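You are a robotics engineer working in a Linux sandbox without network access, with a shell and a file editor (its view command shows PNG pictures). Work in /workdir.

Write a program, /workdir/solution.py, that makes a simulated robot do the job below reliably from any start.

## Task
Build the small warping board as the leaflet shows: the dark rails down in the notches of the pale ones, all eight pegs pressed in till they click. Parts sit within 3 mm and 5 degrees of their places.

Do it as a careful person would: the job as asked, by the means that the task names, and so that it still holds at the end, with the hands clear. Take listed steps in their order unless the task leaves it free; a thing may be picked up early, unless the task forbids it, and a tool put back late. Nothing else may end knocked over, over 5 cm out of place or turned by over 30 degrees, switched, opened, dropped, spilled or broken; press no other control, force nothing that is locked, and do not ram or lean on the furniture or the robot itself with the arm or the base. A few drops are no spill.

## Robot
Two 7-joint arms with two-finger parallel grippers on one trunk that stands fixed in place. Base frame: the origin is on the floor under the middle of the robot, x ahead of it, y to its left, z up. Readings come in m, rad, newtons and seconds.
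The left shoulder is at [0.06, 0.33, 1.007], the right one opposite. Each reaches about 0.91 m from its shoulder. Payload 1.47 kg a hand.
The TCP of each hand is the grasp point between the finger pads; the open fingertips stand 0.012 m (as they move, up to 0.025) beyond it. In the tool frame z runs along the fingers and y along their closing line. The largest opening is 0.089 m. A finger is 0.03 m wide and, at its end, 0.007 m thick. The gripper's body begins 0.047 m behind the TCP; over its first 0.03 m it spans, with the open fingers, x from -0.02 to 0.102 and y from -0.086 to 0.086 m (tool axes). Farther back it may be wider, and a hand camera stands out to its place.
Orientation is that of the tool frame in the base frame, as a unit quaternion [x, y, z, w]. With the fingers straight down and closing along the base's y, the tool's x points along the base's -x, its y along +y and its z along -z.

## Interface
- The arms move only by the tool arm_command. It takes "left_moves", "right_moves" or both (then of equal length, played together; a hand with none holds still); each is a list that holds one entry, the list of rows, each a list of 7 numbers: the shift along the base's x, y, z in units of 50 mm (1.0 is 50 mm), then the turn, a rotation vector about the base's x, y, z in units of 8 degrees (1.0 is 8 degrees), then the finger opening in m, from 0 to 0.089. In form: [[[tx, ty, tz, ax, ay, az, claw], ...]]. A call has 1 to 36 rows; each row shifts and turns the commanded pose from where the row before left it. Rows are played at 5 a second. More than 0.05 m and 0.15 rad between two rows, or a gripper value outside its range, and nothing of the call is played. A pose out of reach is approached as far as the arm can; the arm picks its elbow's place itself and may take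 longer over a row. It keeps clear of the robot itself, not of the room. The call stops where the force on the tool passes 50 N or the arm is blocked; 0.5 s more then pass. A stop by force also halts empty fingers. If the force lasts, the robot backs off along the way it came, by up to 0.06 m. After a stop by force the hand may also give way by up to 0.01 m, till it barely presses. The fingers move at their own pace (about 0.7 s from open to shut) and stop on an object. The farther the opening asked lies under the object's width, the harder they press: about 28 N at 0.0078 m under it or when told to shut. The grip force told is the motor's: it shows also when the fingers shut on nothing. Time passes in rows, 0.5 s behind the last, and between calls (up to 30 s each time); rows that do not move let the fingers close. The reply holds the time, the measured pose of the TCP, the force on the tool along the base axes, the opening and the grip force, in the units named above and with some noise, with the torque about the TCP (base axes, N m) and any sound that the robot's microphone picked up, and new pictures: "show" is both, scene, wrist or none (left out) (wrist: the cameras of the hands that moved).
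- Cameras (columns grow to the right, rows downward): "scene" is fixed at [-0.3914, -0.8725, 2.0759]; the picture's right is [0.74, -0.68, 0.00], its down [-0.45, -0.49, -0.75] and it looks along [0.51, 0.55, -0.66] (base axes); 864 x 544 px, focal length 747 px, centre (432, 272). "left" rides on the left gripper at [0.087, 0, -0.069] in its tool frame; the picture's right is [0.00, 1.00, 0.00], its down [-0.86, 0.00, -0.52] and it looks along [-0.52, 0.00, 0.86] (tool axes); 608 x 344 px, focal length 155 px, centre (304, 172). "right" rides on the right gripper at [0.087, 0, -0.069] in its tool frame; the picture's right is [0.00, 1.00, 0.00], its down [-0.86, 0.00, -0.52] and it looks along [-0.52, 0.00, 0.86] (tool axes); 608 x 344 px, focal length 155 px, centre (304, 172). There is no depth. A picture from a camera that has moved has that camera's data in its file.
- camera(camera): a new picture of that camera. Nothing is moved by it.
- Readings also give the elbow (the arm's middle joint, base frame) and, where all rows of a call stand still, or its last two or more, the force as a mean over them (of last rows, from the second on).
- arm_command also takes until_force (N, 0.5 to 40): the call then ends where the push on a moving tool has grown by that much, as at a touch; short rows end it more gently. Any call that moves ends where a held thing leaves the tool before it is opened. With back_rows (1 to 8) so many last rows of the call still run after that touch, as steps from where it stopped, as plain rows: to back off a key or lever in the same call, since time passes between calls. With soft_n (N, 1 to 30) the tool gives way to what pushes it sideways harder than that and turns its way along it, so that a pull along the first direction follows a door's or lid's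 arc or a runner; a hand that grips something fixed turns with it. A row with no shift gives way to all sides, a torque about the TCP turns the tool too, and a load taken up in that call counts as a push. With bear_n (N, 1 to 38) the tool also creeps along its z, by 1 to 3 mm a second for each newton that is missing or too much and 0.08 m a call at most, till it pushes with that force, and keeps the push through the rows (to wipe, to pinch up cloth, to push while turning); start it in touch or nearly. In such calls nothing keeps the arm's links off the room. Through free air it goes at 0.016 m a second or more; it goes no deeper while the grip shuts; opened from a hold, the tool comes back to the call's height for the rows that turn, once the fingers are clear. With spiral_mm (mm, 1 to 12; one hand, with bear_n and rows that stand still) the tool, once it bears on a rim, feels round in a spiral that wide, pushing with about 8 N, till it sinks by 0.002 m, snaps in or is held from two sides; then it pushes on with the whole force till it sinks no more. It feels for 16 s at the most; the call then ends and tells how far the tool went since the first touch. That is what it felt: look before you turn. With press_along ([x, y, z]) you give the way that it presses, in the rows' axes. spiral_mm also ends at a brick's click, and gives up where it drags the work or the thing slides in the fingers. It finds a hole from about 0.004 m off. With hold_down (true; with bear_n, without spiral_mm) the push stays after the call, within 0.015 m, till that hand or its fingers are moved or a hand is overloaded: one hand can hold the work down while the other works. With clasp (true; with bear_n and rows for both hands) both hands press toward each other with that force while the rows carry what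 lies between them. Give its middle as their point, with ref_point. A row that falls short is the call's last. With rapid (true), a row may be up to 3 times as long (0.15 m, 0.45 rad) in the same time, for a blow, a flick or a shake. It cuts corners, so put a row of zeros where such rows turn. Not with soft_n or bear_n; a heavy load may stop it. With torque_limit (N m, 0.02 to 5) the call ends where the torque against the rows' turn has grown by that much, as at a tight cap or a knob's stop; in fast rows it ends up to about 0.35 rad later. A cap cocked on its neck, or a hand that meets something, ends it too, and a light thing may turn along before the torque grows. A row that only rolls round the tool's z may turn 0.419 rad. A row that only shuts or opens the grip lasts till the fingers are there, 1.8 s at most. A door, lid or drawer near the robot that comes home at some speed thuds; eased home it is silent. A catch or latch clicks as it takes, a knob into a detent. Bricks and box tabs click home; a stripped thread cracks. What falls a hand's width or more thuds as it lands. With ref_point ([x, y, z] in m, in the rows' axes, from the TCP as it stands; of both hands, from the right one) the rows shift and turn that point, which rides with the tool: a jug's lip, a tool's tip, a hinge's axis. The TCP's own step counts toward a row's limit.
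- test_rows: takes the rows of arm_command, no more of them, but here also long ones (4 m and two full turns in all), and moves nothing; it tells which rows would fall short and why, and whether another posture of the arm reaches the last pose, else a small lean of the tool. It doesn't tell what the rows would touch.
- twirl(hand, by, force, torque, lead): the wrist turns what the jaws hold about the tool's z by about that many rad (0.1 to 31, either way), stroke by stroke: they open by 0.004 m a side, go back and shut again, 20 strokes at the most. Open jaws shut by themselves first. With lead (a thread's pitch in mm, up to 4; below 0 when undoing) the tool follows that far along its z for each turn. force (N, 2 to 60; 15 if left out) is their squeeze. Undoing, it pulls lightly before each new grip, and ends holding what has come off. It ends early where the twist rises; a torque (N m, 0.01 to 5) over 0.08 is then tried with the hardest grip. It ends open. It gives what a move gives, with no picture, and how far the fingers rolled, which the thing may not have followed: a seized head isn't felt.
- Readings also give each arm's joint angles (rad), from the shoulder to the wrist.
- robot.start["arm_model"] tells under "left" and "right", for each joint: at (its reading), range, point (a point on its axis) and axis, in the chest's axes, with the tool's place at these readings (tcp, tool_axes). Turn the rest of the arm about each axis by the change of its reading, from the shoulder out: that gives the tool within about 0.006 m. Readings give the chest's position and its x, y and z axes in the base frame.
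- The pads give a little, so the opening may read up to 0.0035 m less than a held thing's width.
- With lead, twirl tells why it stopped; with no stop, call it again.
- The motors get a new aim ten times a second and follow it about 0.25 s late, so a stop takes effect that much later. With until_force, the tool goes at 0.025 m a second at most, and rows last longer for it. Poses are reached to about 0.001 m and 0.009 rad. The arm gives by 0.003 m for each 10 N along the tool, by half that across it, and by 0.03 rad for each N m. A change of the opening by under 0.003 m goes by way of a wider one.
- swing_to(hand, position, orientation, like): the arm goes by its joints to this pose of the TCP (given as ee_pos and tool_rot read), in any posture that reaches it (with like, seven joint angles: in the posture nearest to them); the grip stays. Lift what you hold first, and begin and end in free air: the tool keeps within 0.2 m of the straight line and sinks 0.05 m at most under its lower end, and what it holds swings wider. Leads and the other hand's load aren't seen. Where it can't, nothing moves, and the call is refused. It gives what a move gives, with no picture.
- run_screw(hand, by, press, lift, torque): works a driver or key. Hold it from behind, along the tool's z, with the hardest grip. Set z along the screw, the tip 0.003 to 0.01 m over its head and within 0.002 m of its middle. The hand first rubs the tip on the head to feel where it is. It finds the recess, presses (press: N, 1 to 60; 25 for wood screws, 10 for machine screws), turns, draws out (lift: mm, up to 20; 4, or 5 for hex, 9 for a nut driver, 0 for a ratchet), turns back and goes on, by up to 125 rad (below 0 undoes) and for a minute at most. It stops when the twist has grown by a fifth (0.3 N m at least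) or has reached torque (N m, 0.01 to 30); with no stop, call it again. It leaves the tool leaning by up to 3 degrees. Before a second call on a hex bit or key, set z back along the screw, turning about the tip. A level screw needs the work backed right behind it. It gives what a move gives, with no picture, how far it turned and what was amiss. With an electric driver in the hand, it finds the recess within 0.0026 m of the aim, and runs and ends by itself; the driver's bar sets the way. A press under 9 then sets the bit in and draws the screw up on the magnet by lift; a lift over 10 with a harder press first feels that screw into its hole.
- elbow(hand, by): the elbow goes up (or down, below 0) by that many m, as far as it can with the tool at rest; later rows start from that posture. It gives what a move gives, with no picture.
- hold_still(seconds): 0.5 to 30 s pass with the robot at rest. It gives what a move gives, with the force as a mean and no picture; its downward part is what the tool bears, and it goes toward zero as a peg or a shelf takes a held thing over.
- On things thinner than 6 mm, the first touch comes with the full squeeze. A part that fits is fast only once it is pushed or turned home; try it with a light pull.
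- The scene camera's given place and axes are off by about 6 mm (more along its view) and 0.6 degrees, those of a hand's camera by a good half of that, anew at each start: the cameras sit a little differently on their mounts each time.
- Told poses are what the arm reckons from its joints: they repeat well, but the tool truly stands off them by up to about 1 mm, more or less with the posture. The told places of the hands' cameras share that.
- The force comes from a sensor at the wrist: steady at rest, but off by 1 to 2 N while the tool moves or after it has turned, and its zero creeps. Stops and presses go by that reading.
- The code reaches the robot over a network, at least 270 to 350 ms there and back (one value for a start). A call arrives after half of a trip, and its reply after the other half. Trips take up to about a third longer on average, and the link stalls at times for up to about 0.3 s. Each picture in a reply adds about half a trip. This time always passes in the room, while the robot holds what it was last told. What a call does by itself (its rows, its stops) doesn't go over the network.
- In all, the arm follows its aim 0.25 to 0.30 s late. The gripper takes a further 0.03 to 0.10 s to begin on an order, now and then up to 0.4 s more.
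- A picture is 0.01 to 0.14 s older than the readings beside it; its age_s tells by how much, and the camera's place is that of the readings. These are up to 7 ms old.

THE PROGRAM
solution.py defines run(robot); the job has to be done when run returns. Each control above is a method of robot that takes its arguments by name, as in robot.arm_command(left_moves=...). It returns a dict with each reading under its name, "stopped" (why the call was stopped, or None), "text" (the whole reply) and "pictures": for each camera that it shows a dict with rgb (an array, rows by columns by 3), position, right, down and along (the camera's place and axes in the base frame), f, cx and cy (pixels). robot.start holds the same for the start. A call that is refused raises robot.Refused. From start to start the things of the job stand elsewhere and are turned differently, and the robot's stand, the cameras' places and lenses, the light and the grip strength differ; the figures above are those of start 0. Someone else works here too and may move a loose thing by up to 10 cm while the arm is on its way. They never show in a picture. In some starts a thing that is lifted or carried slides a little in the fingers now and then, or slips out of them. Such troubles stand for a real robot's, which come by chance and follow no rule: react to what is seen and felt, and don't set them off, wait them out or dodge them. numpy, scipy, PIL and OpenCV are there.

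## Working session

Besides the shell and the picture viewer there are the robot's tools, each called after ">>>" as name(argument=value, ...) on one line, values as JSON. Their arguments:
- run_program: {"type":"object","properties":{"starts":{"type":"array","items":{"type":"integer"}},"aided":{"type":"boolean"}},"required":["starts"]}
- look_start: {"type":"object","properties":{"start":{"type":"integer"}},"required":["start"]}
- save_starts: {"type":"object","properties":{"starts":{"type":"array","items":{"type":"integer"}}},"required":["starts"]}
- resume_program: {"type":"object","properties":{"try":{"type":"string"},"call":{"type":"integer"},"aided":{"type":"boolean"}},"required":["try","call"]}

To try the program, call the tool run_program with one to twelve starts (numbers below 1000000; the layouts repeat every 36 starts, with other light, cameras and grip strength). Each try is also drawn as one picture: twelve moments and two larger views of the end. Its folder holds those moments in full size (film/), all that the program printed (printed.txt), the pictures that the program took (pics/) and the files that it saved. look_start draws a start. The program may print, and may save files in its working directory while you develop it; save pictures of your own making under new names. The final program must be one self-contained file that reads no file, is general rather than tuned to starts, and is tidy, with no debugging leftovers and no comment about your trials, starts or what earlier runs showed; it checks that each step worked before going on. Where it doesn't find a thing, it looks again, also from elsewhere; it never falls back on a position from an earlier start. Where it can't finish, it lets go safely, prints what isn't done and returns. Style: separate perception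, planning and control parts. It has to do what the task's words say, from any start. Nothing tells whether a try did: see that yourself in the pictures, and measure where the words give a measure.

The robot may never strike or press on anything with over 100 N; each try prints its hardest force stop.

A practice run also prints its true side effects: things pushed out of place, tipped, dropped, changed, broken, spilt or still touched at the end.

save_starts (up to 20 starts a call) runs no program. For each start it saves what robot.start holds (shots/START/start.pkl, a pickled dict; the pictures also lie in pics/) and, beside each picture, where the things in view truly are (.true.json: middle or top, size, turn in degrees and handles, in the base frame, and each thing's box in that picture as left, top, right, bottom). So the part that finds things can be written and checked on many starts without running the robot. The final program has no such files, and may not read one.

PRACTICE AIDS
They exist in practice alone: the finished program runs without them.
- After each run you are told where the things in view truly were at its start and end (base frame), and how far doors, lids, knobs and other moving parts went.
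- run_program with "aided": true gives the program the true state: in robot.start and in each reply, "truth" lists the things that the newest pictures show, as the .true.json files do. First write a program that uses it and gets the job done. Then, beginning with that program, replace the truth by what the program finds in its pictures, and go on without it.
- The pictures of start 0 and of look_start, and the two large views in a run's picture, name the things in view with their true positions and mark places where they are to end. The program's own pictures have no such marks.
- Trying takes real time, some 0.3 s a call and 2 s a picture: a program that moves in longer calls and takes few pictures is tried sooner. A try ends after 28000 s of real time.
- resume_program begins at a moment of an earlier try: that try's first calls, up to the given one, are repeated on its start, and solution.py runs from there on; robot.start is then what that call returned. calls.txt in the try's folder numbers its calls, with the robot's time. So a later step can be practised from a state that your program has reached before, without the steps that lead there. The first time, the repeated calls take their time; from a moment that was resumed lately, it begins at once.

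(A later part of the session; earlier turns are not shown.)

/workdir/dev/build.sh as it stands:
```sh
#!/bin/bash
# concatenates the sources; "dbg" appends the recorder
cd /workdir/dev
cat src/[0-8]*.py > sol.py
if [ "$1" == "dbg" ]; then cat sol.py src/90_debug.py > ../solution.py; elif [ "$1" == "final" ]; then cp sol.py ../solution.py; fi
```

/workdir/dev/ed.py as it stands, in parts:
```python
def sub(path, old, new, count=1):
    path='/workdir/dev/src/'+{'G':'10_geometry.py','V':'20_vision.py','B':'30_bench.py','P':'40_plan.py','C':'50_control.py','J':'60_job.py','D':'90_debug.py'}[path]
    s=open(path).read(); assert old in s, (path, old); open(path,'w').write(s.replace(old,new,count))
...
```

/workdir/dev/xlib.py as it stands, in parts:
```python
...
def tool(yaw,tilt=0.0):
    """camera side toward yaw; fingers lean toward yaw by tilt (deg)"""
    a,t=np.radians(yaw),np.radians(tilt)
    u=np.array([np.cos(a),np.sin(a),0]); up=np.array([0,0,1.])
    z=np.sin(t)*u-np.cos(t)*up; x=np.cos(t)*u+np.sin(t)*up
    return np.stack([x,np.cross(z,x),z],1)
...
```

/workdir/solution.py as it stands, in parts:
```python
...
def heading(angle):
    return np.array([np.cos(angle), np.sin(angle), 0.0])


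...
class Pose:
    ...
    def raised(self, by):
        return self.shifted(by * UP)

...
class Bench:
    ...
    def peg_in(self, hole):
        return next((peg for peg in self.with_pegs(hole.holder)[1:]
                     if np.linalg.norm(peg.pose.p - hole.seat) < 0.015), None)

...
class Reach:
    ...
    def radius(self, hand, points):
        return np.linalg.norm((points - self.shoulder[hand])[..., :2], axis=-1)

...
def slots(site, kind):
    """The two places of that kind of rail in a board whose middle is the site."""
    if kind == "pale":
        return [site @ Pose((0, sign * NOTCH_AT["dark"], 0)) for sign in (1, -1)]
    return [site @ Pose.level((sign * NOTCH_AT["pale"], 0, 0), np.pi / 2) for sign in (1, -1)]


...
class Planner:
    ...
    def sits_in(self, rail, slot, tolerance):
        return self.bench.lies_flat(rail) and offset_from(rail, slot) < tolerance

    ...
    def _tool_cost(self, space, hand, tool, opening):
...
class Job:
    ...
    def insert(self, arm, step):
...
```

```bash
cd /workdir/dev && cat src/40_plan*
```

```text
# =============================================================================
# Planning: reach, clearance, the board's site, and the next step
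# =============================================================================

FINGER_TIP = 0.0245  # how far the fingertips stand beyond the TCP
CAMERA_MOUNT = np.array([0.087, 0, -0.069])
OPENING = {"pale": 0.052, "dark": 0.052, "peg": 0.028}
PEG_GRIP_HEIGHT = 0.075
PEG_LEANS = np.array([15, 25, 35, 45]) * DEG
BOARD_HALF_SIZE = np.array([RAIL_LENGTH["pale"], RAIL_LENGTH["dark"]]) / 2

# The steps. Grip and touch are poses of the tool in the body's frame.
Carry = namedtuple("Carry", "body hand grip target joins")
Drag = namedtuple("Drag", "body hand touch shift")
Insert = namedtuple("Insert", "body hand grip hole")
Press = namedtuple("Press", "body hand touch")


class Reach:
    """Where the arms can bring their tools."""

    def __init__(self, start):
        model = start["arm_model"]
        self.shoulder = {hand: np.add(start["chest position"], model[hand]["point"][0]) for hand in SIDE}
        joints = np.array(model["right"]["point"])
        self.length = np.linalg.norm(joints[3] - joints[0]) + np.linalg.norm(joints[4] - joints[3])
        wrist_to_tool = np.array(model["right"]["tcp"]) - joints[5]
        self.wrist_back = abs(wrist_to_tool @ model["right"]["axis"][6])
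        self.wrist_aside = np.sqrt(wrist_to_tool @ wrist_to_tool - self.wrist_back ** 2)

    def radius(self, hand, points):
        return np.linalg.norm((points - self.shoulder[hand])[..., :2], axis=-1)

    def outward(self, hand, point):
        return bearing(point - self.shoulder[hand])

    def give(self, hand, point):
        """The way that a tool yields to a push from below: round its shoulder."""
        line = unit(point - self.shoulder[hand])
        return unit(UP - line[2] * line)

    def slack(self, hand, tool):
        """How much farther the arm could stretch; below zero if it cannot take the pose."""
        if abs(wrap(tool_yaw(tool) - self.outward(hand, tool.p))) > 125 * DEG:
            return -1.0
        line = tool.p - self.wrist_back * tool.R[:, 2] - self.shoulder[hand]
        across = np.linalg.norm(line @ tool.R[:, :2])
        return self.length - 0.008 - np.hypot(line @ tool.R[:, 2], across - self.wrist_aside)


def tool_yaw(tool):
    return wrap(bearing(tool.R[:, 1]) + np.pi / 2)


def hand_boxes(opening):
    """The fingers, knuckles, body, camera and wrist as boxes in the tool's frame."""
    half = opening / 2
    finger = np.array([[(-0.015, half, -0.012), (0.015, half + 0.007, FINGER_TIP)],
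                       [(-0.012, half, -0.012), (0.012, half + 0.014, 0.015)],
                       [(-0.017, half, -0.030), (0.017, half + 0.023, -0.012)],
                       [(-0.017, half, -0.075), (0.017, half + 0.053, -0.030)]])
    rest = [[(-0.022, -0.052, -0.077), (0.040, 0.052, -0.045)],
            [(0.060, -0.022, -0.130), (0.125, 0.022, -0.047)],
            [(-0.045, -0.055, -0.190), (0.075, 0.055, -0.077)],
            [(-0.135, -0.100, -0.310), (0.060, 0.100, -0.190)]]
    return np.concatenate([finger, finger * (1, -1, 1), rest])


def lattice(low, high, spacing):
    axes = [np.linspace(a, b, int(np.ceil((b - a) / spacing)) + 1) for a, b in zip(low, high)]
    return np.stack(np.meshgrid(*axes), -1).reshape(-1, len(axes))


CLOUDS = {kind: lattice(*BOUNDS[kind], 0.0101) for kind in BOXES}
CLOUDS["peg"] = np.vstack([circle_samples(z * UP, PEG_RADIUS, 8)[:, :3] for z in np.linspace(0, PEG_LENGTH, 10)])


class Space:
    """The obstacles on the table, as points."""

    def __init__(self, bench, without=()):
        self.table_z = bench.table_z
        clouds = [body.pose(CLOUDS[body.kind]) for body in bench.resting if body not in without]
        if bench.leaflet:
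            depth, width = bench.leaflet.half_size
            y, z = lattice((-width, 0), (width, 0.28), 0.015).T
            clouds.append(bench.leaflet.pose(np.stack([0.65 * z - depth, y, z], 1)))
        self.points = np.vstack(clouds + [np.empty((0, 3))])

    def _clearance(self, pose, boxes):
        points = pose.local(self.points)
        near = ((points > boxes.min((0, 1)) - 0.03) & (points < boxes.max((0, 1)) + 0.03)).all(1)
        return min(box_distance(points[near], boxes), 0.03)

    def hand_clearance(self, tool, opening):
        boxes = hand_boxes(opening)
        lowest = tool.p[2] + (boxes[-4:] * tool.R[2]).min(1).sum(1).min()
        return min(self._clearance(tool, boxes), lowest - self.table_z)

    def body_clearance(self, kind, pose):
        return self._clearance(pose, BOUNDS[kind][None])


def footprint(kind, pose):
    bar = pose @ BAR[kind]
    size = BAR_SIZE[kind]
    return Area(Pose.level(bar.p, bar.yaw), np.array([max(size[0] * np.hypot(*bar.R[:2, 0]), size[1]), size[1]]) / 2)


def gap_between(a, b):
    """The gap between two areas along the side that parts them best; below zero if they overlap."""
    axes = np.hstack([a.pose.R[:2, :2], b.pose.R[:2, :2]])
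    extents = np.concatenate([a.half_size, b.half_size]) @ np.abs(axes.T @ axes)
    return (np.abs((a.pose.p - b.pose.p)[:2] @ axes) - extents).max()


def slots(site, kind):
    """The two places of that kind of rail in a board whose middle is the site."""
    if kind == "pale":
        return [site @ Pose((0, sign * NOTCH_AT["dark"], 0)) for sign in (1, -1)]
    return [site @ Pose.level((sign * NOTCH_AT["pale"], 0, 0), np.pi / 2) for sign in (1, -1)]


def reversed_rail(pose):
    return pose @ Pose.level((0, 0, 0), np.pi)


def joints(kind, pose):
    return pose([(-NOTCH_AT[kind], 0, 0), (NOTCH_AT[kind], 0, 0)])


def offset_from(rail, slot):
    """How far the rail's joints are from their places in a slot, whichever way round it lies."""
    own, wanted = joints(rail.kind, rail.pose), joints(rail.kind, slot)
    return min(np.linalg.norm(own - ends, axis=1).max() for ends in (wanted, wanted[::-1]))


def peg_tool(tip, yaw, lean):
    """The tool that holds an upright peg whose tip is at that point."""
    tool = tool_pose(tip + PEG_GRIP_HEIGHT * UP, yaw, lean)
    return tool.shifted(-tool.R @ PAD_MIDDLE)


def upright_tool(tool, in_hand, tip):
    """The tool pose nearest to the given one that holds a peg upright with its tip at that point."""
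    axis = (tool @ in_hand).R[:, 2]
    tool = tool.turned(unit(np.cross(axis, UP)) * np.arccos(np.clip(axis[2], -1, 1)))
    return tool.shifted(tip - tool(in_hand.p))


def side_grips(kind):
    """(cost, tool in the body's frame) for the ways to hold a lying body by its sides."""
    leans, places = ((0, 25, 45, 52), (-0.018, -0.005, 0.01, -0.03)) if kind == "peg" else (
        (0, 15, 30, 42), np.arange(-3, 4) * 0.025)
    for lean, along, yaw in itertools.product(np.array(leans) * DEG, places, (0, np.pi)):
        lowest = FINGER_TIP * np.cos(lean) + 0.015 * np.sin(lean)
        tool = tool_pose((along - 0.007 * np.sin(lean) * np.cos(yaw), 0, lowest + 0.0018 - BAR_SIZE[kind][2] / 2),
                         yaw, lean)
        cost = 60 * abs(along - places[0]) + lean if kind == "peg" else (lean / (22 * DEG)) ** 2 + (along / 0.025) ** 2
        yield cost, BAR[kind] @ tool


def cheapest(options):
    return min(options, key=lambda option: option[0], default=(np.inf, None))


class Planner:
    """Chooses the next step from the state of the bench, and the ways to carry it out."""

    def __init__(self, bench, reach):
        self.bench, self.reach = bench, reach
        self.troubles = []  # (hand, tool pose) where something went wrong

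    def next_step(self):
        """The next step in the leaflet's order, or None if there is none."""
        return self.peg_step() if len(self.bench.frame) == 4 else self.rail_step()

    # ---- ways through the air -----------------------------------------------

    def route(self, hand, start, goal, opening):
        """Poses that lead to the goal as low as is safe: up, across and down."""
        space = Space(self.bench)
        load = self.bench.load if self.bench.load and self.bench.load.hand == hand else None

        def room(tool):
            free = min(space.hand_clearance(tool, opening), 0.012 + self.reach.slack(hand, tool))
            if load:
                held = Body(load.body.kind, tool @ load.pose)
                free = min(free, space.body_clearance(held.kind, held.pose),
                           held.corners()[:, 2].min() - space.table_z)
            return free

        def least_room(way, enough):
            least = 1.0
            for a, b in zip(way, way[1:]):
                length = np.linalg.norm(b.p - a.p) + 0.15 * np.linalg.norm(rotation_vector(b.R @ a.R.T))
                for share in np.linspace(0, 1, int(length / 0.012) + 2):
                    least = min(least, room(a.toward(b, share)))
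                    if least <= enough:
                        return least
            return least

        outward = self.reach.outward(hand, (start.p + goal.p) / 2)
        turn = wrap(tool_yaw(goal) - outward) - wrap(tool_yaw(start) - outward)
        best = (-np.inf, None)
        for height in np.arange(min(start.p[2], goal.p[2]), max(start.p[2], goal.p[2]) + 0.16, 0.012):
            up, over = (pose.at_height(max(pose.p[2], height)) for pose in (start, goal))
            middle = up.turned(turn / 2 * UP).toward(over.turned(-turn / 2 * UP), 0.5)
            for detour in (0, -0.04, 0.04, -0.09):
                way = [up, middle.shifted(detour * heading(outward)), over]
                if load and detour < 0 and way[1].p[0] < self.bench.table_limits[0, 0] + 0.12:
                    continue
                free = least_room(way, best[0] + 0.001)
                if free > best[0] + 0.001:
                    best = (free, way if detour or abs(turn) > 2.5 else way[::2])
                if best[0] > 0.009:
                    return [pose for pose in best[1] if min(np.linalg.norm(pose.p - end.p)
                                                           for end in (start, goal)) > 1e-6
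                            or pose is way[1]] + [goal]
        return best[1] + [goal]

    # ---- the site -----------------------------------------------------------

    def margin_on_table(self, area):
        extent = np.abs(area.pose.R[:2, :2]) @ area.half_size
        low, high = self.bench.table_limits
        return min((area.pose.p[:2] - extent - low).min(), (high - area.pose.p[:2] - extent).min())

    def gap_to_fixtures(self, area):
        fixtures = [footprint("stand", self.bench.stand.pose)] + [self.bench.leaflet] * bool(self.bench.leaflet)
        return min(gap_between(area, fixture) for fixture in fixtures)

    def sits_in(self, rail, slot, tolerance):
        return self.bench.lies_flat(rail) and offset_from(rail, slot) < tolerance

    def board(self):
        """The middle of the two pale rails."""
        first, second = self.bench.of_kind("pale")
        skew = wrap(second.pose.yaw - first.pose.yaw, np.pi)
        return Pose.level((first.pose.p + second.pose.p) / 2, first.pose.yaw + skew / 2)

    def crossings(self):
        """The two places of dark rails across the pale rails' notches, as those lie now."""
        first, second = (joints("pale", rail.pose) for rail in self.bench.of_kind("pale"))
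        if (first[1] - first[0]) @ (second[1] - second[0]) < 0:
            second = second[::-1]
        return [Pose.level((a + b) / 2, bearing(b - a)) for a, b in zip(first, second)]

    def joined_rails(self):
        """The dark rails that lie in the notches of both pale rails."""
        return [rail for rail in self.bench.of_kind("dark")
                if any(self.sits_in(rail, slot, 0.003) for slot in self.crossings())]

    def _strain(self, points):
        """For each hand and point, a cost that grows as the arm has to stretch."""
        radii = np.array([self.reach.radius(hand, np.array(points)) for hand in SIDE])
        return (np.maximum(radii - 0.72, 0) / 0.1) ** 2 + 20 * (radii > 0.845)

    def _site_cost(self, site):
        area = Area(site, BOARD_HALF_SIZE)
        margin, gap = self.margin_on_table(area), self.gap_to_fixtures(area)
        if margin < 0.006 or gap < 0.012:
            return np.inf
        cost = 2 * ramp(margin, 0.05, 0) + ramp(gap, 0.04, 0)
        holes = site([(x * sx, NOTCH_AT["dark"] * sy, 0) for x in (NOTCH_AT["pale"], INNER_HOLE_AT)
                      for sx in (-1, 1) for sy in (-1, 1)])
        sockets = [socket.seat for socket in self.bench.sockets]
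        strain = np.maximum(self._strain(sockets)[:, :, None], self._strain(holes)[:, None]).min(0)
        cost += 0.6 * strain[linear_sum_assignment(strain)].sum()
        places = slots(site, "pale")
        cost += sum(1.5 * (max(min(self.reach.radius(hand, slot.p) for hand in SIDE) - 0.70, 0) / 0.05) ** 2
                    for slot in places)
        cost += sum(1.5 for rail in self.bench.of_kind("pale")
                    if not any(self.sits_in(rail, slot, 0.001) for slot in places))
        cost += sum(1.5 for rail in self.bench.of_kind("dark")
                    if gap_between(area, footprint("dark", rail.pose)) < 0.008)
        return cost

    def choose_site(self):
        """The place for the board that needs few moves and little stretching, or None."""
        pales, space = self.bench.of_kind("pale"), Space(self.bench, self.bench.rails)
        sites = [slot for rail in pales if self.bench.lies_flat(rail) for slot in slots(rail.pose, "pale")]
        for site in sites:
            if all(any(self.sits_in(rail, slot, 0.012) for slot in slots(site, "pale")) for rail in pales):
                if np.isfinite(self._site_cost(site)) and self._is_workable(site, space, 0.003):
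                    return site
        near = self.bench.table_limits[0, 0]
        sites += [Pose.level((x, y, self.bench.rail_z), yaw * DEG)
                  for x in np.arange(near + 0.118, near + 0.22, 0.012)
                  for y in np.arange(-0.3, 0.3, 0.02) for yaw in (90, 80, 100, 70, 110)]
        costs = np.array([self._site_cost(site) for site in sites])
        for index in np.argsort(costs)[:np.isfinite(costs).sum()]:
            if self._is_workable(sites[index], space, 0.009):
                return sites[index]
        return None

    # ---- taking things and laying them down ---------------------------------

    def _is_workable(self, site, space, margin):
        """Whether for each rail's place a hand has that much reach and room to spare."""
        return all(any(self.reach.slack(hand, slot @ grip) > margin
                       and space.hand_clearance(slot @ grip, OPENING[kind]) > margin
                       for _, grip in side_grips(kind) if abs(grip.p[0]) < NOTCH_AT[kind] / 2 for hand in SIDE)
                   for kind in RAIL_LENGTH for slot in slots(site, kind))

    def _tool_cost(self, space, hand, tool, opening):
        slack = self.reach.slack(hand, tool)
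        if slack < 0 or (free := space.hand_clearance(tool, opening)) < 0.002:
            return np.inf
        twist = wrap(tool_yaw(tool) - self.reach.outward(hand, tool.p))
        troubles = sum(other == hand and np.linalg.norm((pose.p - tool.p)[:2]) < 0.04
                       and np.linalg.norm(pose.R - tool.R) < 0.3 for other, pose in self.troubles)
        return 2 * ramp(slack, 0.03, 0) + 4 * ramp(free, 0.010, 0) + 0.25 * twist ** 2 + troubles ** 2

    def best_yaw(self, space, hand, tool, axis_point):
        """(cost, tool) after the best turn of a tool that holds a peg about the peg's upright axis."""
        straight = self.reach.outward(hand, axis_point) - tool_yaw(tool)
        tools = [tool.turned((straight + turn * DEG) * UP, axis_point) for turn in range(-120, 121, 12)]
        return cheapest((self._tool_cost(space, hand, turned, OPENING["peg"]), turned) for turned in tools)

    def _pickups(self, body, pose, hands=SIDE):
        """(cost, hand, grip) for the ways to take the body if it were at that pose."""
        space = Space(self.bench, [body])
        if body.holder:
            options = [(cost + 2 * lean, hand, pose.inverse() @ tool) for hand in hands for lean in PEG_LEANS
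                       for cost, tool in [self.best_yaw(space, hand, peg_tool(pose.p, 0, lean), pose.p)]]
        else:
            options = [(cost + self._tool_cost(space, hand, pose @ grip, OPENING[body.kind]), hand, grip)
                       for cost, grip in side_grips(body.kind) for hand in hands]
        return [option for option in options if np.isfinite(option[0])]

    def _carry(self, body, pickups, place, joins, space):
        """(cost, step) that takes the body to the place in one grip."""
        targets = [place] if body.kind == "peg" else [place, reversed_rail(place)]
        return cheapest((cost + self._tool_cost(space, hand, target @ grip, OPENING[body.kind])
                         + 0.5 * abs(wrap((target @ BAR[body.kind]).yaw - body.bar.yaw)),
                         Carry(body, hand, grip, target, joins))
                        for cost, hand, grip in pickups for target in targets)

    def _park(self, body, site, toward, leads_on):
        """A step that lays the body on a free place (off the site, if given) for which leads_on(place) holds."""
        pickups = self._pickups(body, body.pose)
        if not pickups:
            return self._drag(body)
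        others = [footprint(other.kind, other.pose) for other in self.bench.resting
                  if other is not body and other.holder is None] + [Area(site, BOARD_HALF_SIZE)] * bool(site)
        places = [Body(body.kind, lying_pose(body.kind, point, yaw, self.bench.table_z))
                  for point in lattice(*self.bench.table_limits, 0.025)
                  for yaw in np.arange(12 if body.kind == "peg" else 6) * np.pi / 6]
        places.sort(key=lambda place: np.linalg.norm(place.bar.p - body.bar.p) + np.linalg.norm(place.bar.p - toward.p)
                    + 0.1 * abs(wrap(place.bar.yaw - toward.yaw, np.pi)) + 0.3 * self._strain([place.bar.p]).min())
        space = Space(self.bench, [body])
        for place in places:
            area = footprint(body.kind, place.pose)
            if (self.margin_on_table(area) > (0.05 if body.kind == "peg" else 0.01)
                    and self.gap_to_fixtures(area) > 0.02 and all(gap_between(area, other) > 0.02 for other in others)):
                cost, step = self._carry(body, pickups, place.pose, False, space)
                if np.isfinite(cost) and leads_on(place.pose):
                    return step
        return self._drag(body)

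    def _touch(self, body, spots, leans):
        """(cost, hand, tool) that sets the shut fingertips on one of the spots on a body, preferably its middle."""
        space, touches = Space(self.bench, [body]), []
        for hand, spot, turn, lean in itertools.product(SIDE, spots, range(-90, 91, 15), np.array(leans) * DEG):
            tool = tool_pose(spot, self.reach.outward(hand, spot) + turn * DEG, lean)
            tool = tool.shifted(-tool.R @ (-0.014 * np.sign(lean), 0, FINGER_TIP))
            aside = np.linalg.norm((spot - body.bar.p)[:2])
            touches.append((self._tool_cost(space, hand, tool.raised(0.003), 0) + (aside / 0.04) ** 2 + lean, hand, tool))
        return cheapest(touches)

    def _drag(self, body):
        """A pull with the fingertips on a body that no hand can grip, to where one can."""
        space, (length, _, height) = Space(self.bench, [body]), BAR_SIZE[body.kind]
        spots = [(x, 0, height / 2) for x in (0, -0.02, 0.02, -0.055, 0.055, -0.088, 0.088) if abs(x) < length / 2]
        cost, hand, tool = self._touch(body, body.bar(spots), (25, 45))
        if not np.isfinite(cost):
            return None
        options = []
        for stroke, angle in itertools.product((0.03, 0.05, 0.08, 0.12), range(0, 360, 20)):
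            way = np.outer(np.arange(stroke, 0, -0.015), heading(angle * DEG))
            place = body.pose.shifted(way[0])
            area = footprint(body.kind, place)
            if (self.margin_on_table(area) > -0.001 and self.gap_to_fixtures(area) > 0.015
                    and all(np.isfinite(self._tool_cost(space, hand, tool.shifted(shift).raised(0.003), 0))
                            for shift in way)):
                bumps = sum(space.body_clearance(body.kind, body.pose.shifted(shift)) < 0.003 for shift in way)
                grip_cost = min(cheapest(self._pickups(body, place))[0], 30)
                options.append((grip_cost + 8 * bumps + 20 * (self.reach.radius(hand, place.p) + stroke / 2),
                                Drag(body, hand, body.pose.inverse() @ tool, way[0])))
        return cheapest(options)[1]

    # ---- rails --------------------------------------------------------------

    def _park_rail(self, rail, site, slot):
        later = Space(self.bench, self.bench.rails if site else [rail])
        return self._park(rail, site, slot, lambda place: np.isfinite(
            self._carry(rail, self._pickups(rail, place), slot, False, later)[0]))

    def _fill(self, site, rails, places, joins):
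        """The step that brings one of the rails to one of the places, or clears the way for it."""
        options = []
        for rail in rails:
            pickups, space = self._pickups(rail, rail.pose), Space(self.bench, [rail])
            for slot in places:
                in_way = [other for other in self.bench.rails if other is not rail
                          and (rail.kind, other.kind) != ("dark", "pale")
                          and gap_between(footprint(rail.kind, slot), footprint(other.kind, other.pose)) < 0.008]
                cost, step = self._carry(rail, pickups, slot, joins, space)
                cost = min(cost, 50) + 100 * len(in_way) + 10 * np.linalg.norm(slot.p - rail.pose.p)
                options.append((cost, step if cost < 50 else None, rail, slot, in_way))
        for _, step, rail, slot, in_way in sorted(options, key=lambda option: option[0]):
            if in_way:
                rail = in_way[0]
                slot = min(slots(site, rail.kind), key=lambda place: np.linalg.norm(place.p - rail.pose.p))
            step = step or self._park_rail(rail, site if in_way else None, slot)
            if step:
                return step
        return None

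    def rail_step(self):
        """The next step toward the frame; a rail that lies on top of others goes first."""
        joined, pales = self.joined_rails(), self.bench.of_kind("pale")
        site = self.board() if joined else self.choose_site()
        if site is None:
            return None
        rails = [rail for rail in pales if not joined
                 and not any(self.sits_in(rail, slot, 0.0015) for slot in slots(site, "pale"))]
        if rails:
            places = [slot for slot in slots(site, "pale") if not any(self.sits_in(rail, slot, 0.0015) for rail in pales)]
        else:
            rails = [rail for rail in self.bench.of_kind("dark") if rail not in joined]
            places = [slot for slot in self.crossings() if not any(self.sits_in(rail, slot, 0.003) for rail in joined)]
        joins = rails != pales
        top = max(self.bench.rails, key=lambda rail: rail.pose.p[2])
        if top.pose.p[2] < self.bench.rail_z + 0.003:
            return self._fill(site, rails, places, joins)
        if top in rails:
            return self._fill(site, [top], places, joins)
        return self._park_rail(top, site, slots(site, top.kind)[0])

    def joint_target(self, rail, rough):
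        """The exact place near a rough one where the rail fits the pale rails as they lie now."""
        if rail.kind == "dark":
            places = slots(self.board(), "dark")
        else:
            other = next(pale for pale in self.bench.of_kind("pale") if pale is not rail)
            places = [other.pose @ Pose((0, sign * 2 * NOTCH_AT["dark"], 0)) for sign in (1, -1)]
        place = min(places, key=lambda pose: np.linalg.norm(pose.p - rough.p))
        return place if place.R[:, 0] @ rough.R[:, 0] > 0 else reversed_rail(place)

    def seating_tool(self, tool, heights):
        """The tool that holds a dark rail's joints at those heights, lining up the one now nearest to a rim.

        A joint meets rims twice: as it enters its notch, and again halfway down.
        """
        held = tool @ self.bench.load.pose
        joint = min(joints("dark", held), key=lambda point: abs(wrap(point[2] - self.bench.rail_z, RAIL_HEIGHT / 2)))
        _, notch, rail = cheapest((np.linalg.norm(notch - joint), notch, rail)
                                  for rail in self.bench.of_kind("pale") for notch in joints("pale", rail.pose))
        square = Pose.level(notch, held.yaw + wrap(rail.pose.yaw - held.yaw, np.pi / 2))
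        tilt = rotation([0, (heights[0] - heights[1]) / (2 * NOTCH_AT["dark"]), 0])
        return square @ Pose(np.mean(heights) * UP - held.local(joint), tilt) @ self.bench.load.pose.inverse()

    # ---- pegs ---------------------------------------------------------------

    def open_holes(self):
        """The holes without a fastened peg; those at the corners come first."""
        return [hole for hole in self.bench.holes if self.bench.peg_in(hole) not in self.bench.fastened]

    def seated_tool(self, hand, tool, in_hand, hole, space):
        """(cost, tool) for the best pose of a tool whose peg is home in the hole."""
        return self.best_yaw(space, hand, upright_tool(tool, in_hand, hole.seat), hole.seat)

    def vantage(self, hand, above):
        """A pose near one above a hole, from which the held peg shows against the table inside the frame."""
        board, space = self.board(), Space(self.bench)
        shoulder = (above @ self.bench.load.pose)(TENON_LENGTH * UP)
        sight = shoulder - above(CAMERA_MOUNT)
        backdrop = shoulder + sight * (board.p[2] - shoulder[2]) / min(sight[2], -0.1)
        for limits in np.array([(0.06, 0.02, 1), (0.03, 0.0, 1), (0.075, 0.035, 1)]):
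            tool = above.shifted(board(np.clip(board.local(backdrop), -limits, limits)) - backdrop)
            if (np.isfinite(self._tool_cost(space, hand, tool, OPENING["peg"]))
                    and space.body_clearance("peg", tool @ self.bench.load.pose) > 0.01):
                return tool
        return above

    def _insert(self, peg, pose, holes, hands=SIDE):
        """(cost, step) that takes the peg, if it were at that pose, to one of the holes in one grip."""
        space = Space(self.bench, [peg])
        return cheapest((cost + self.seated_tool(hand, pose @ grip, grip.inverse(), hole, space)[0],
                         Insert(peg, hand, grip, hole))
                        for cost, hand, grip in self._pickups(peg, pose, hands) if grip.R[2, 2] < -np.cos(48 * DEG)
                        for hole in holes)

    def _stray_peg_step(self, peg, due):
        """A step for a peg that stands loose in a hole of the board, or lies about."""
        if peg.holder:
            cost, hand, tool = self._touch(peg, [peg.pose(PEG_LENGTH * UP)], (0, 15, 25, 35, 45))
            possible = np.isfinite(cost) and any(self.bench.peg_in(hole) is peg for hole in due)
            return Press(peg, hand, peg.pose.inverse() @ tool) if possible else None
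        holes = [hole for hole in due if not self.bench.peg_in(hole)]
        cost, step = self._insert(peg, peg.pose, holes)
        if np.isfinite(cost):
            return step
        holes += [socket for socket in self.bench.sockets if not self.bench.peg_in(socket)]
        cost, step = self._insert(peg, peg.pose, holes)
        if np.isfinite(cost):
            return step
        return self._park(peg, self.board(), Pose(self.board().p),
                          lambda place: np.isfinite(self._insert(peg, place, holes)[0]))

    def peg_step(self):
        """The next peg and its hole, such that the pegs left can still reach the holes left."""
        holes = self.open_holes()
        due = [hole for hole in holes if hole.holder.kind == holes[0].holder.kind]
        pegs = self.bench.with_pegs(self.bench.stand)[1:]
        for peg in self.bench.pegs:
            if peg not in pegs + self.bench.fastened + self.bench.lost and (step := self._stray_peg_step(peg, due)):
                return step
        if not pegs:
            return None
        seats = [hole.seat for hole in holes]
        strain = np.maximum(self._strain([peg.pose.p for peg in pegs])[:, :, None], self._strain(seats)[:, None])
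        options = []
        for (h, hand), (i, peg), (j, hole) in itertools.product(enumerate(SIDE), enumerate(pegs), enumerate(holes)):
            if hole in due and not self.bench.peg_in(hole):
                rest = np.delete(np.delete(strain.min(0), i, 0), j, 1)
                cost = (strain[h, i, j] + rest[linear_sum_assignment(rest)].sum()
                        + 8 * np.linalg.norm(peg.pose.p - self.board().p) + 2 * self.reach.radius(hand, peg.pose.p)
                        - 3 * np.linalg.norm(hole.seat - self.bench.stand.pose.p))
                options.append((cost, hand, peg, hole))
        best = (np.inf, None)
        for cost, hand, peg, hole in sorted(options, key=lambda option: option[0]):
            if cost + 2 > best[0]:
                break
            handling, step = self._insert(peg, peg.pose, [hole], [hand])
            best = cheapest([best, (cost + handling, step)])
        return best[1]
```

```bash
cd /workdir/dev && cat src/60_job*
```

```text
# =============================================================================
# The job
# =============================================================================

LOOK_DOWN = 31 * DEG  # the lean at which a hand's camera looks straight down
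ELBOW_UP_POSTURE = (0, -0.6, 0, 2.5, 0, 1.0, 0)
MAX_STEPS, MAX_MISSES = 70, 45


class Job:
    """Looks, plans one step, carries it out and checks it, until the board is built."""

    def __init__(self, robot):
        self.arms = {hand: Arm(robot, hand) for hand in SIDE}
        self.bench = Bench()
        self.reach = Reach(robot.start)
        self.planner = Planner(self.bench, self.reach)
        self.doubted = set()

    # ---- moving about -------------------------------------------------------

    def station(self, hand):
        """Where a hand overlooks the table."""
        return tool_pose(self.reach.shoulder[hand] + (0.43, -0.03 * SIDE[hand], 0.04), 0, LOOK_DOWN)

    def rest_pose(self, hand):
        """Where a hand is out of the other's way."""
        return tool_pose(self.reach.shoulder[hand] + (0.28, 0.03 * SIDE[hand], 0), 0)

    def ahead(self, hand):
        """Where the upper arm stands upright, so that the arm can change its posture without swinging out."""
        return tool_pose(self.reach.shoulder[hand] + (0.47, -0.05 * SIDE[hand], 0.04), 0)

    def unfold(self, arm):
        """Brings a hand in from its side, turns its camera outward, and puts the arm in its usual posture."""
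        ahead = self.ahead(arm.hand)
        inward = Pose((0.7 * arm.pose.p[0] + 0.3 * ahead.p[0], *ahead.p[1:]), arm.pose.R)
        half_turn = -SIDE[arm.hand] * np.sign(arm.joints[6]) * np.pi / 2
        arm.move(inward.turned(0.4 * half_turn * UP), Pose(ahead.p, arm.pose.R).turned(half_turn * UP), ahead)
        arm.raise_elbow()
        arm.swing(ahead, ELBOW_UP_POSTURE)

    def go(self, arm, goal, look=False):
        """Takes a hand to a pose in free air."""
        if not arm.held_width:
            arm.raise_elbow()
        way = self.planner.route(arm.hand, arm.pose, goal, arm.gap)
        arm.move(*way, pace=STEADY if arm.held_width else FAST, look=look)

    def withdraw(self, arm, goal):
        """Takes an empty hand to a pose high up near the robot."""
        if np.linalg.norm(arm.pose.p - goal.p) < 0.01:
            return
        try:
            self.go(arm, goal)
            if arm.is_twisted:
                self.go(arm, self.ahead(arm.hand))
                arm.swing(self.ahead(arm.hand), ELBOW_UP_POSTURE)
                self.go(arm, goal)
        except Setback:
            if arm.pose.p[2] < self.bench.table_z + 0.19:
                raise
            arm.swing(goal, ELBOW_UP_POSTURE)

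    def withdraw_both(self, offset=0.0):
        """Takes the hands to their stations, the one that is farther out first."""
        for arm in sorted(self.arms.values(), key=lambda arm: -self.reach.radius(arm.hand, arm.pose.p)):
            self.withdraw(arm, self.station(arm.hand).shifted(offset * np.array([1, -1.5 * SIDE[arm.hand], 0])))

    def travel(self, arm, goal):
        """Takes a hand to a pose over the table from where it is to look."""
        for other in self.arms.values():
            if other is not arm:
                self.withdraw(other, self.rest_pose(other.hand))
        self.go(arm, goal, look=True)

    # ---- looking ------------------------------------------------------------

    def view(self, arm):
        picture = arm.picture()
        return self.bench.view(arm.hand, picture, arm.told)

    def overview(self, offset=0.0):
        self.withdraw_both(offset)
        return [self.view(arm) for arm in self.arms.values()]

    def get_acquainted(self, offset):
        """Finds everything, and calibrates the hand cameras on the rails."""
        overview = self.overview(offset)
        if not self.bench.discover(overview):
            raise Setback("not all of the rails are to be seen")
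        views = list(overview)
        for hand, arm in self.arms.items():
            y = SIDE[hand] * np.clip(SIDE[hand] * self.planner.board().p[1], 0.0, 0.1)
            spot = (self.reach.shoulder[hand][0] + 0.55, y, self.bench.table_z + 0.16)
            for yaw, lean in ((80, 0), (-20, 0), (-120, 0), (-35, 35)):
                self.travel(arm, tool_pose(spot, SIDE[hand] * yaw * DEG, lean * DEG))
                views.append(self.view(arm))
        if not self.bench.calibrate(views):
            raise Setback("the pictures do not agree with each other")
        if not self.bench.search(overview, self.bench.stand):
            raise Setback("the peg stand is not to be seen")
        self.bench.track(overview)
        self.bench.measure_surroundings(overview)

    def look(self, arm, *needed):
        """Brings the bench up to date with a picture in which the needed things have to show."""
        view = self.view(arm)
        seen, gone = self.bench.track([view])
        arm.correct(view.told_tool, view.tool)
        amiss = [body for body in needed if body not in seen] + [body for body in gone if body not in self.doubted]
        if amiss:
            self.doubted.update(amiss)
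            raise Setback(f"a {NAMES[amiss[0].kind]} is not where it was")

    def lookouts(self, point, spread):
        """Three close views of the table around a point."""
        hand = min(SIDE, key=lambda hand: self.reach.radius(hand, point))
        outward = self.reach.outward(hand, point)
        middle = self.reach.shoulder[hand] + np.clip(self.reach.radius(hand, point) - 0.05, 0.5, 0.68) * heading(outward)
        views = []
        for turn in (60, 180, 300):
            spot = middle + spread * heading(outward + turn * DEG)
            self.travel(self.arms[hand], tool_pose((*spot[:2], self.bench.table_z + 0.15), outward, LOOK_DOWN))
            views.append(self.view(self.arms[hand]))
        return views

    def search(self, views):
        for group in self.bench.groups(self.bench.lost):
            if self.bench.search(views, group[0]):
                self.bench.track(views)

    def take_stock(self):
        """Looks over the table, and finds again whatever has moved: first where it was, then all along."""
        views = self.overview()
        seen, gone = self.bench.track(views)
        if not self.bench.fastened and any(rail in gone for rail in self.bench.frame):
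            self.bench.frame = []
        for body in self.bench.resting:
            if body in gone or body not in seen:
                self.bench.lose(body)
        if all(body.kind != "peg" or body.holder for body in self.bench.lost):
            self.search(views)
        (near, right), (_, left) = self.bench.table_limits
        points = [group[0].bar.p for group in self.bench.groups(self.bench.lost)]
        points += [np.array([near + 0.18, y, 0]) for y in np.linspace(left - 0.08, right + 0.15, 4)]
        for point in points:
            if self.bench.lost:
                views = self.lookouts(point, 0.06)
                self.bench.track(views)
                self.search(views)

    # ---- taking and letting go ----------------------------------------------

    def grasp(self, arm, body, grip):
        """Looks at a body from close by, lowers the open fingers around it and closes them."""
        arm.set_opening(OPENING[body.kind])
        self.travel(arm, (body.pose @ grip).raised(0.045))
        self.look(arm, body)
        tool = body.pose @ grip
        arm.move(tool.at_height(arm.pose.p[2]))
        blocked = arm.feel(tool, force=6) and arm.pose.p[2] > tool.p[2] + 0.003
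        if blocked or not arm.grip(BAR_SIZE[body.kind][1]):
            arm.set_opening(OPENING[body.kind])
            self.rise(arm)
            body.holder = None
            self.bench.lose(body)
            raise Setback(f"the fingers did not get hold of a {NAMES[body.kind]}")
        origin = next((hole for hole in self.bench.sockets + self.bench.holes if self.bench.peg_in(hole) is body), body.pose)
        self.bench.load = Load(arm.hand, body, arm.pose.inverse() @ body.pose, origin)
        body.holder = None

    def touch(self, arm, body, touch):
        """Looks at a body from close by and sets the shut fingertips on it."""
        arm.shut()
        self.travel(arm, (body.pose @ touch).raised(0.03))
        self.look(arm, body)
        tool = body.pose @ touch
        arm.move(tool.raised(0.02))
        if not arm.feel(tool.raised(-0.008), force=4):
            self.rise(arm)
            body.holder = None
            self.bench.lose(body)
            raise Setback(f"the fingertips did not meet a {NAMES[body.kind]}")

    def release(self, arm):
        load, self.bench.load = self.bench.load, None
        load.body.pose = arm.pose @ load.pose
        arm.set_opening(OPENING[load.body.kind])

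    def rise(self, arm):
        """Lifts the open fingers clear of what lies between them, as far as the arm can."""
        arm.push(arm.pose.raised(0.055), pace=STEADY)

    def empty_hands(self):
        """Puts a held body back where it came from; failing that, sets it down where it is."""
        if not self.bench.load:
            return
        hand, body, _, origin = self.bench.load
        arm = self.arms[hand]
        if arm.held_width and origin:
            self.bench.load = self.bench.load._replace(origin=None)
            if isinstance(origin, Hole):
                self.enter(arm, origin)
            else:
                self.travel(arm, (origin @ self.bench.load.pose.inverse()).raised(0.04))
        if arm.held_width:
            arm.feel(arm.pose.at_height(self.bench.table_z + 0.02), force=5)
        self.release(arm)
        self.bench.lose(body)
        self.rise(arm)

    # ---- the steps ----------------------------------------------------------

    def drag(self, arm, step):
        self.touch(arm, step.body, step.touch)
        pressing = arm.pose.raised(-0.004)
        arm.push(pressing, pressing.shifted(step.shift))
        step.body.pose = step.body.pose.shifted(step.shift)
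        self.bench.lose(step.body)
        self.rise(arm)
        self.take_stock()

    def carry(self, arm, step):
        body, target = step.body, step.target
        self.grasp(arm, body, step.grip)
        for attempt in range(2):
            goal = target @ self.bench.load.pose.inverse()
            self.travel(arm, goal.raised(0.045).shifted(-0.03 * (body.kind == "dark") * heading(tool_yaw(goal))))
            self.look(arm, body, *(self.bench.of_kind("pale") if step.joins else ()))
            if step.joins:
                target = self.planner.joint_target(body, target)
            notched = step.joins and body.kind == "dark"
            if self.seat(arm, target) if notched else self.lay(arm, target, step.joins):
                break
        else:
            raise Setback(f"a {NAMES[body.kind]} does not go down into its place")
        self.release(arm)
        self.rise(arm)
        self.look(arm, body)

    def lay(self, arm, target, precisely):
        """Lowers the held body onto the table; tells whether it got there."""
        goal = target @ self.bench.load.pose.inverse()
        arm.move(goal.raised(0.03))
        if arm.feel(goal.raised(0.001), force=5) and arm.pose.p[2] > goal.p[2] + 0.004:
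            return False
        if precisely:
            arm.settle(goal.raised(0.001), joints("pale", self.bench.load.pose), 0.0004)
        return True

    def seat(self, arm, target):
        """Lowers a dark rail into the notches in small steps, one end ahead; tells whether it got down.

        Where it bears on a rim it is lifted, aimed anew by a picture, and tried a little to the side.
        """
        goal = target @ self.bench.load.pose.inverse()
        heights = max(np.array([(0.024, 0.029), (0.029, 0.024)]),
                      key=lambda heights: self.reach.slack(arm.hand, self.planner.seating_tool(goal, heights)))

        def aim():
            return self.planner.seating_tool(arm.pose, np.maximum(heights, 0.0025))

        arm.move(goal.raised(0.035))
        force = unloaded = arm.probe(aim())
        misses = 0
        while heights.max() > 0.002:
            if force < unloaded + 1.2:
                heights = heights - 0.0014
                force = arm.probe(aim())
            elif (misses := misses + 1) < MAX_MISSES:
                self.look(arm)
                beside = aim().shifted(0.00025 * np.sqrt((misses - 1) % 12) * heading(2.4 * misses))
                force = arm.probe(arm.pose.raised(0.002), beside.raised(0.0045), beside)
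            else:
                break
        else:
            goal = aim().raised(-0.0025)
            arm.push(goal.raised(-0.004), goal)
            if arm.pose.p[2] < goal.p[2] + 0.002:
                return True
        arm.push(arm.pose.raised(0.03))
        return False

    def gauge(self, arm, hole, seated):
        """Feels how far the held peg stands out of the fingers, by setting its tip down beside the hole."""
        beside = Hole(hole.holder, hole.x - 0.025 * np.sign(hole.x), 0).seat + TENON_LENGTH * UP
        touching = upright_tool(seated, self.bench.load.pose, beside)
        self.go(arm, touching.raised(0.02))
        if arm.feel(touching.raised(-0.012), force=3):
            peg = (arm.pose @ self.bench.load.pose).at_height(beside[2])
            self.bench.load = self.bench.load._replace(pose=arm.pose.inverse() @ peg)
        arm.move(arm.pose.raised(0.02))

    def enter(self, arm, hole):
        """Brings the held peg's tenon into a hole, feeling round for it if it lands on the rim."""
        for spiral in (4, 5, 7, 10):
            arm.push(arm.pose.raised(TENON_LENGTH + 0.012), pace=2 * SLOW)
            cost, goal = self.planner.seated_tool(arm.hand, arm.pose, self.bench.load.pose, hole, Space(self.bench))
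            if not np.isfinite(cost):
                break
            self.gauge(arm, hole, goal)
            above = upright_tool(goal, self.bench.load.pose, hole.seat).raised(TENON_LENGTH + 0.02)
            self.travel(arm, self.planner.vantage(arm.hand, above) if hole in self.bench.holes else above)
            self.look(arm, hole.holder)
            goal = upright_tool(goal, self.bench.load.pose, hole.seat)
            self.go(arm, goal.raised(TENON_LENGTH + 0.006))
            arm.feel(goal.raised(0.004), force=5)
            if arm.pose.p[2] > goal.p[2] + 0.008:
                arm.feel_round(spiral)
            if arm.clicked or arm.pose.p[2] < goal.p[2] + 0.008:
                return
        raise Setback("a peg does not find its hole")

    def insert(self, arm, step):
        self.grasp(arm, step.body, step.grip)
        self.enter(arm, step.hole)
        self.release(arm)
        step.body.pose, step.body.holder = Pose(step.hole.seat), step.hole.holder
        if arm.clicked:
            self.bench.fastened.append(step.body)
        self.rise(arm)

    def press(self, arm, step):
        """Presses a peg on its head, harder each time, until it clicks."""
        self.touch(arm, step.body, step.touch)
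        touching = arm.pose
        for depth in (0.015, 0.022, 0.029):
            if not arm.clicked:
                arm.push(touching.shifted(-depth * self.reach.give(arm.hand, touching.p)))
        arm.push(touching, touching.raised(0.02))
        if not arm.clicked:
            raise Setback("a peg does not click")
        self.bench.fastened.append(step.body)

    # ---- the whole ----------------------------------------------------------

    def next_step(self):
        if not self.bench.fastened:
            joined = self.planner.joined_rails()
            self.bench.frame = self.bench.of_kind("pale") + joined if joined else []
        return None if any(body.kind != "peg" for body in self.bench.lost) else self.planner.next_step()

    def work(self):
        """Goes on step by step; after a setback, and before it stops, it takes stock."""
        actions = {Carry: self.carry, Drag: self.drag, Insert: self.insert, Press: self.press}
        in_doubt, idle = False, 0
        for count in range(MAX_STEPS):
            step = None
            try:
                if self.bench.table_limits is None:
                    self.get_acquainted(0.02 * (count % 4))
                elif in_doubt:
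                    self.empty_hands()
                    self.take_stock()
                step = self.next_step()
                if step:
                    actions[type(step)](self.arms[step.hand], step)
                    self.doubted.clear()
                elif in_doubt and (idle >= 2 or not self.planner.open_holes()):
                    return
                in_doubt, idle = not step, 0 if step else idle + 1
            except Setback as setback:
                print(f"Taking stock: {setback}.")
                in_doubt = True
                if step:
                    self.planner.troubles.append((step.hand, self.arms[step.hand].pose))

    def finish(self):
        """Lets go, takes the hands clear, and says how far the job got."""
        for attempt in range(3):
            with contextlib.suppress(Setback):
                self.empty_hands()
                self.withdraw_both()
                break
        if len(self.bench.frame) < 4:
            print("Not done: the four rails are not joined, and no peg is in.")
        elif self.planner.open_holes():
            print(f"Not done: {len(self.planner.open_holes())} of the eight pegs have not clicked in.")
        else:
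            print("Done: the rails are joined, and all eight pegs have clicked.")


def run(robot):
    job = Job(robot)
    try:
        for arm in job.arms.values():
            with contextlib.suppress(Setback):
                job.unfold(arm)
        job.work()
    finally:
        job.finish()
```

```bash
cd /workdir && awk 'length>120{print FILENAME": "FNR": "length": "$0}' solution.py; python - <<'E'
import ast,re,collections
s=open('solution.py').read()
t=ast.parse(s)
names=set()
for n in ast.walk(t):
    if isinstance(n,(ast.FunctionDef,ast.ClassDef)): names.add(n.name)
    if isinstance(n,ast.Name) and isinstance(n.ctx,ast.Store): names.add(n.id)
    if isinstance(n,ast.Attribute) and isinstance(n.ctx,ast.Store): names.add(n.attr)
    if isinstance(n,ast.arg): names.add(n.arg)
for n in sorted(names):
    if len(re.findall(r'\b'+n+r'\b',s))<2: print('unused',n)
# per function unused locals
for f in ast.walk(t):
    if isinstance(f,ast.FunctionDef):
        st={n.id for n in ast.walk(f) if isinstance(n,ast.Name) and isinstance(n.ctx,ast.Store)}|{a.arg for a in f.args.args}
        ld={n.id for n in ast.walk(f) if isinstance(n,ast.Name) and isinstance(n.ctx,ast.Load)}
        u=st-ld-{'_','self','cls'}
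        if u: print(f.name,u)
E
grep -nE "open\(|pickle|imwrite|truth|start [0-9]|TODO|debug" solution.py; python -m pyflakes solution.py 2>&1 | head
```

```text
solution.py: 1176: 122:             touches.append((self._tool_cost(space, hand, tool.raised(0.003), 0) + (aside / 0.04) ** 2 + lean, hand, tool))
solution.py: 1237: 122:             places = [slot for slot in slots(site, "pale") if not any(self.sits_in(rail, slot, 0.0015) for rail in pales)]
solution.py: 1628: 121:         middle = self.reach.shoulder[hand] + np.clip(self.reach.radius(hand, point) - 0.05, 0.5, 0.68) * heading(outward)
solution.py: 1677: 125:         origin = next((hole for hole in self.bench.sockets + self.bench.holes if self.bench.peg_in(hole) is body), body.pose)
unused __call__
unused __matmul__
unused run
jacobian {'gradients'}
carry {'attempt'}
finish {'attempt'}
python3.13: No module named pyflakes
```

```bash
cd /workdir/dev && cat ed.py && python - <<'E'
from ed import *
sub(P,'''            touches.append((self._tool_cost(space, hand, tool.raised(0.003), 0) + (aside / 0.04) ** 2 + lean, hand, tool))
''','''            cost = self._tool_cost(space, hand, tool.raised(0.003), 0) + (aside / 0.04) ** 2 + lean
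            touches.append((cost, hand, tool))
''')
sub(P,'''            places = [slot for slot in slots(site, "pale") if not any(self.sits_in(rail, slot, 0.0015) for rail in pales)]
''','''            places = [slot for slot in slots(site, "pale")
                      if not any(self.sits_in(rail, slot, 0.0015) for rail in pales)]
''')
sub(J,'''        middle = self.reach.shoulder[hand] + np.clip(self.reach.radius(hand, point) - 0.05, 0.5, 0.68) * heading(outward)
''','''        radius = np.clip(self.reach.radius(hand, point) - 0.05, 0.5, 0.68)
        middle = self.reach.shoulder[hand] + radius * heading(outward)
''')
sub(J,'''        origin = next((hole for hole in self.bench.sockets + self.bench.holes if self.bench.peg_in(hole) is body), body.pose)
''','''        holes = self.bench.sockets + self.bench.holes
        origin = next((hole for hole in holes if self.bench.peg_in(hole) is body), body.pose)
''')
sub(J,'''        for attempt in range(2):
''','''        for _ in range(2):
''')
sub(J,'''        for attempt in range(3):
''','''        for _ in range(3):
''')
E
./build.sh final; awk 'length>120' ../solution.py; python -c "import sys; sys.path.insert(0,'..'); import solution"; ls /workdir; cp ../solution.py /workdir/dev/final_a.py
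```

```text
def sub(path, old, new, count=1):
    path='/workdir/dev/src/'+{'G':'10_geometry.py','V':'20_vision.py','B':'30_bench.py','P':'40_plan.py','C':'50_control.py','J':'60_job.py','D':'90_debug.py'}[path]
    s=open(path).read(); assert old in s, (path, old); open(path,'w').write(s.replace(old,new,count))
def span(path, first, upto, new):
    path='/workdir/dev/src/'+{'G':'10_geometry.py','V':'20_vision.py','B':'30_bench.py','P':'40_plan.py','C':'50_control.py','J':'60_job.py','D':'90_debug.py'}[path]
    s=open(path).read(); a=s.index(first); b=s.index(upto,a+1) if upto else len(s); open(path,'w').write(s[:a]+new+s[b:])
            touches.append((self._tool_cost(space, hand, tool.raised(0.003), 0) + (aside / 0.04) ** 2 + lean, hand, tool))
            places = [slot for slot in slots(site, "pale") if not any(self.sits_in(rail, slot, 0.0015) for rail in pales)]
        middle = self.reach.shoulder[hand] + np.clip(self.reach.radius(hand, point) - 0.05, 0.5, 0.68) * heading(outward)
        origin = next((hole for hole in self.bench.sockets + self.bench.holes if self.bench.peg_in(hole) is body), body.pose)
dev
pics
runs
shots
solution.py
start0Traceback (most recent call last):
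  File "<stdin>", line 2, in <module>
NameError: name 'P' is not defined
```

```bash
cd /workdir/dev && python - <<'E'
from ed import *
sub('P','''            touches.append((self._tool_cost(space, hand, tool.raised(0.003), 0) + (aside / 0.04) ** 2 + lean, hand, tool))
''','''            cost = self._tool_cost(space, hand, tool.raised(0.003), 0) + (aside / 0.04) ** 2 + lean
            touches.append((cost, hand, tool))
''')
sub('P','''            places = [slot for slot in slots(site, "pale") if not any(self.sits_in(rail, slot, 0.0015) for rail in pales)]
''','''            places = [slot for slot in slots(site, "pale")
                      if not any(self.sits_in(rail, slot, 0.0015) for rail in pales)]
''')
sub('J','''        middle = self.reach.shoulder[hand] + np.clip(self.reach.radius(hand, point) - 0.05, 0.5, 0.68) * heading(outward)
''','''        radius = np.clip(self.reach.radius(hand, point) - 0.05, 0.5, 0.68)
        middle = self.reach.shoulder[hand] + radius * heading(outward)
''')
sub('J','''        origin = next((hole for hole in self.bench.sockets + self.bench.holes if self.bench.peg_in(hole) is body), body.pose)
''','''        holes = self.bench.sockets + self.bench.holes
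        origin = next((hole for hole in holes if self.bench.peg_in(hole) is body), body.pose)
''')
sub('J','''        for attempt in range(2):
''','''        for _ in range(2):
''')
sub('J','''        for attempt in range(3):
''','''        for _ in range(3):
''')
E
./build.sh final; awk 'length>120' ../solution.py; python -B -c "import sys; sys.path.insert(0,'..'); import solution"; ls /workdir; cp ../solution.py /workdir/dev/final_a.py
```

```text
dev
pics
runs
shots
solution.py
start0
```

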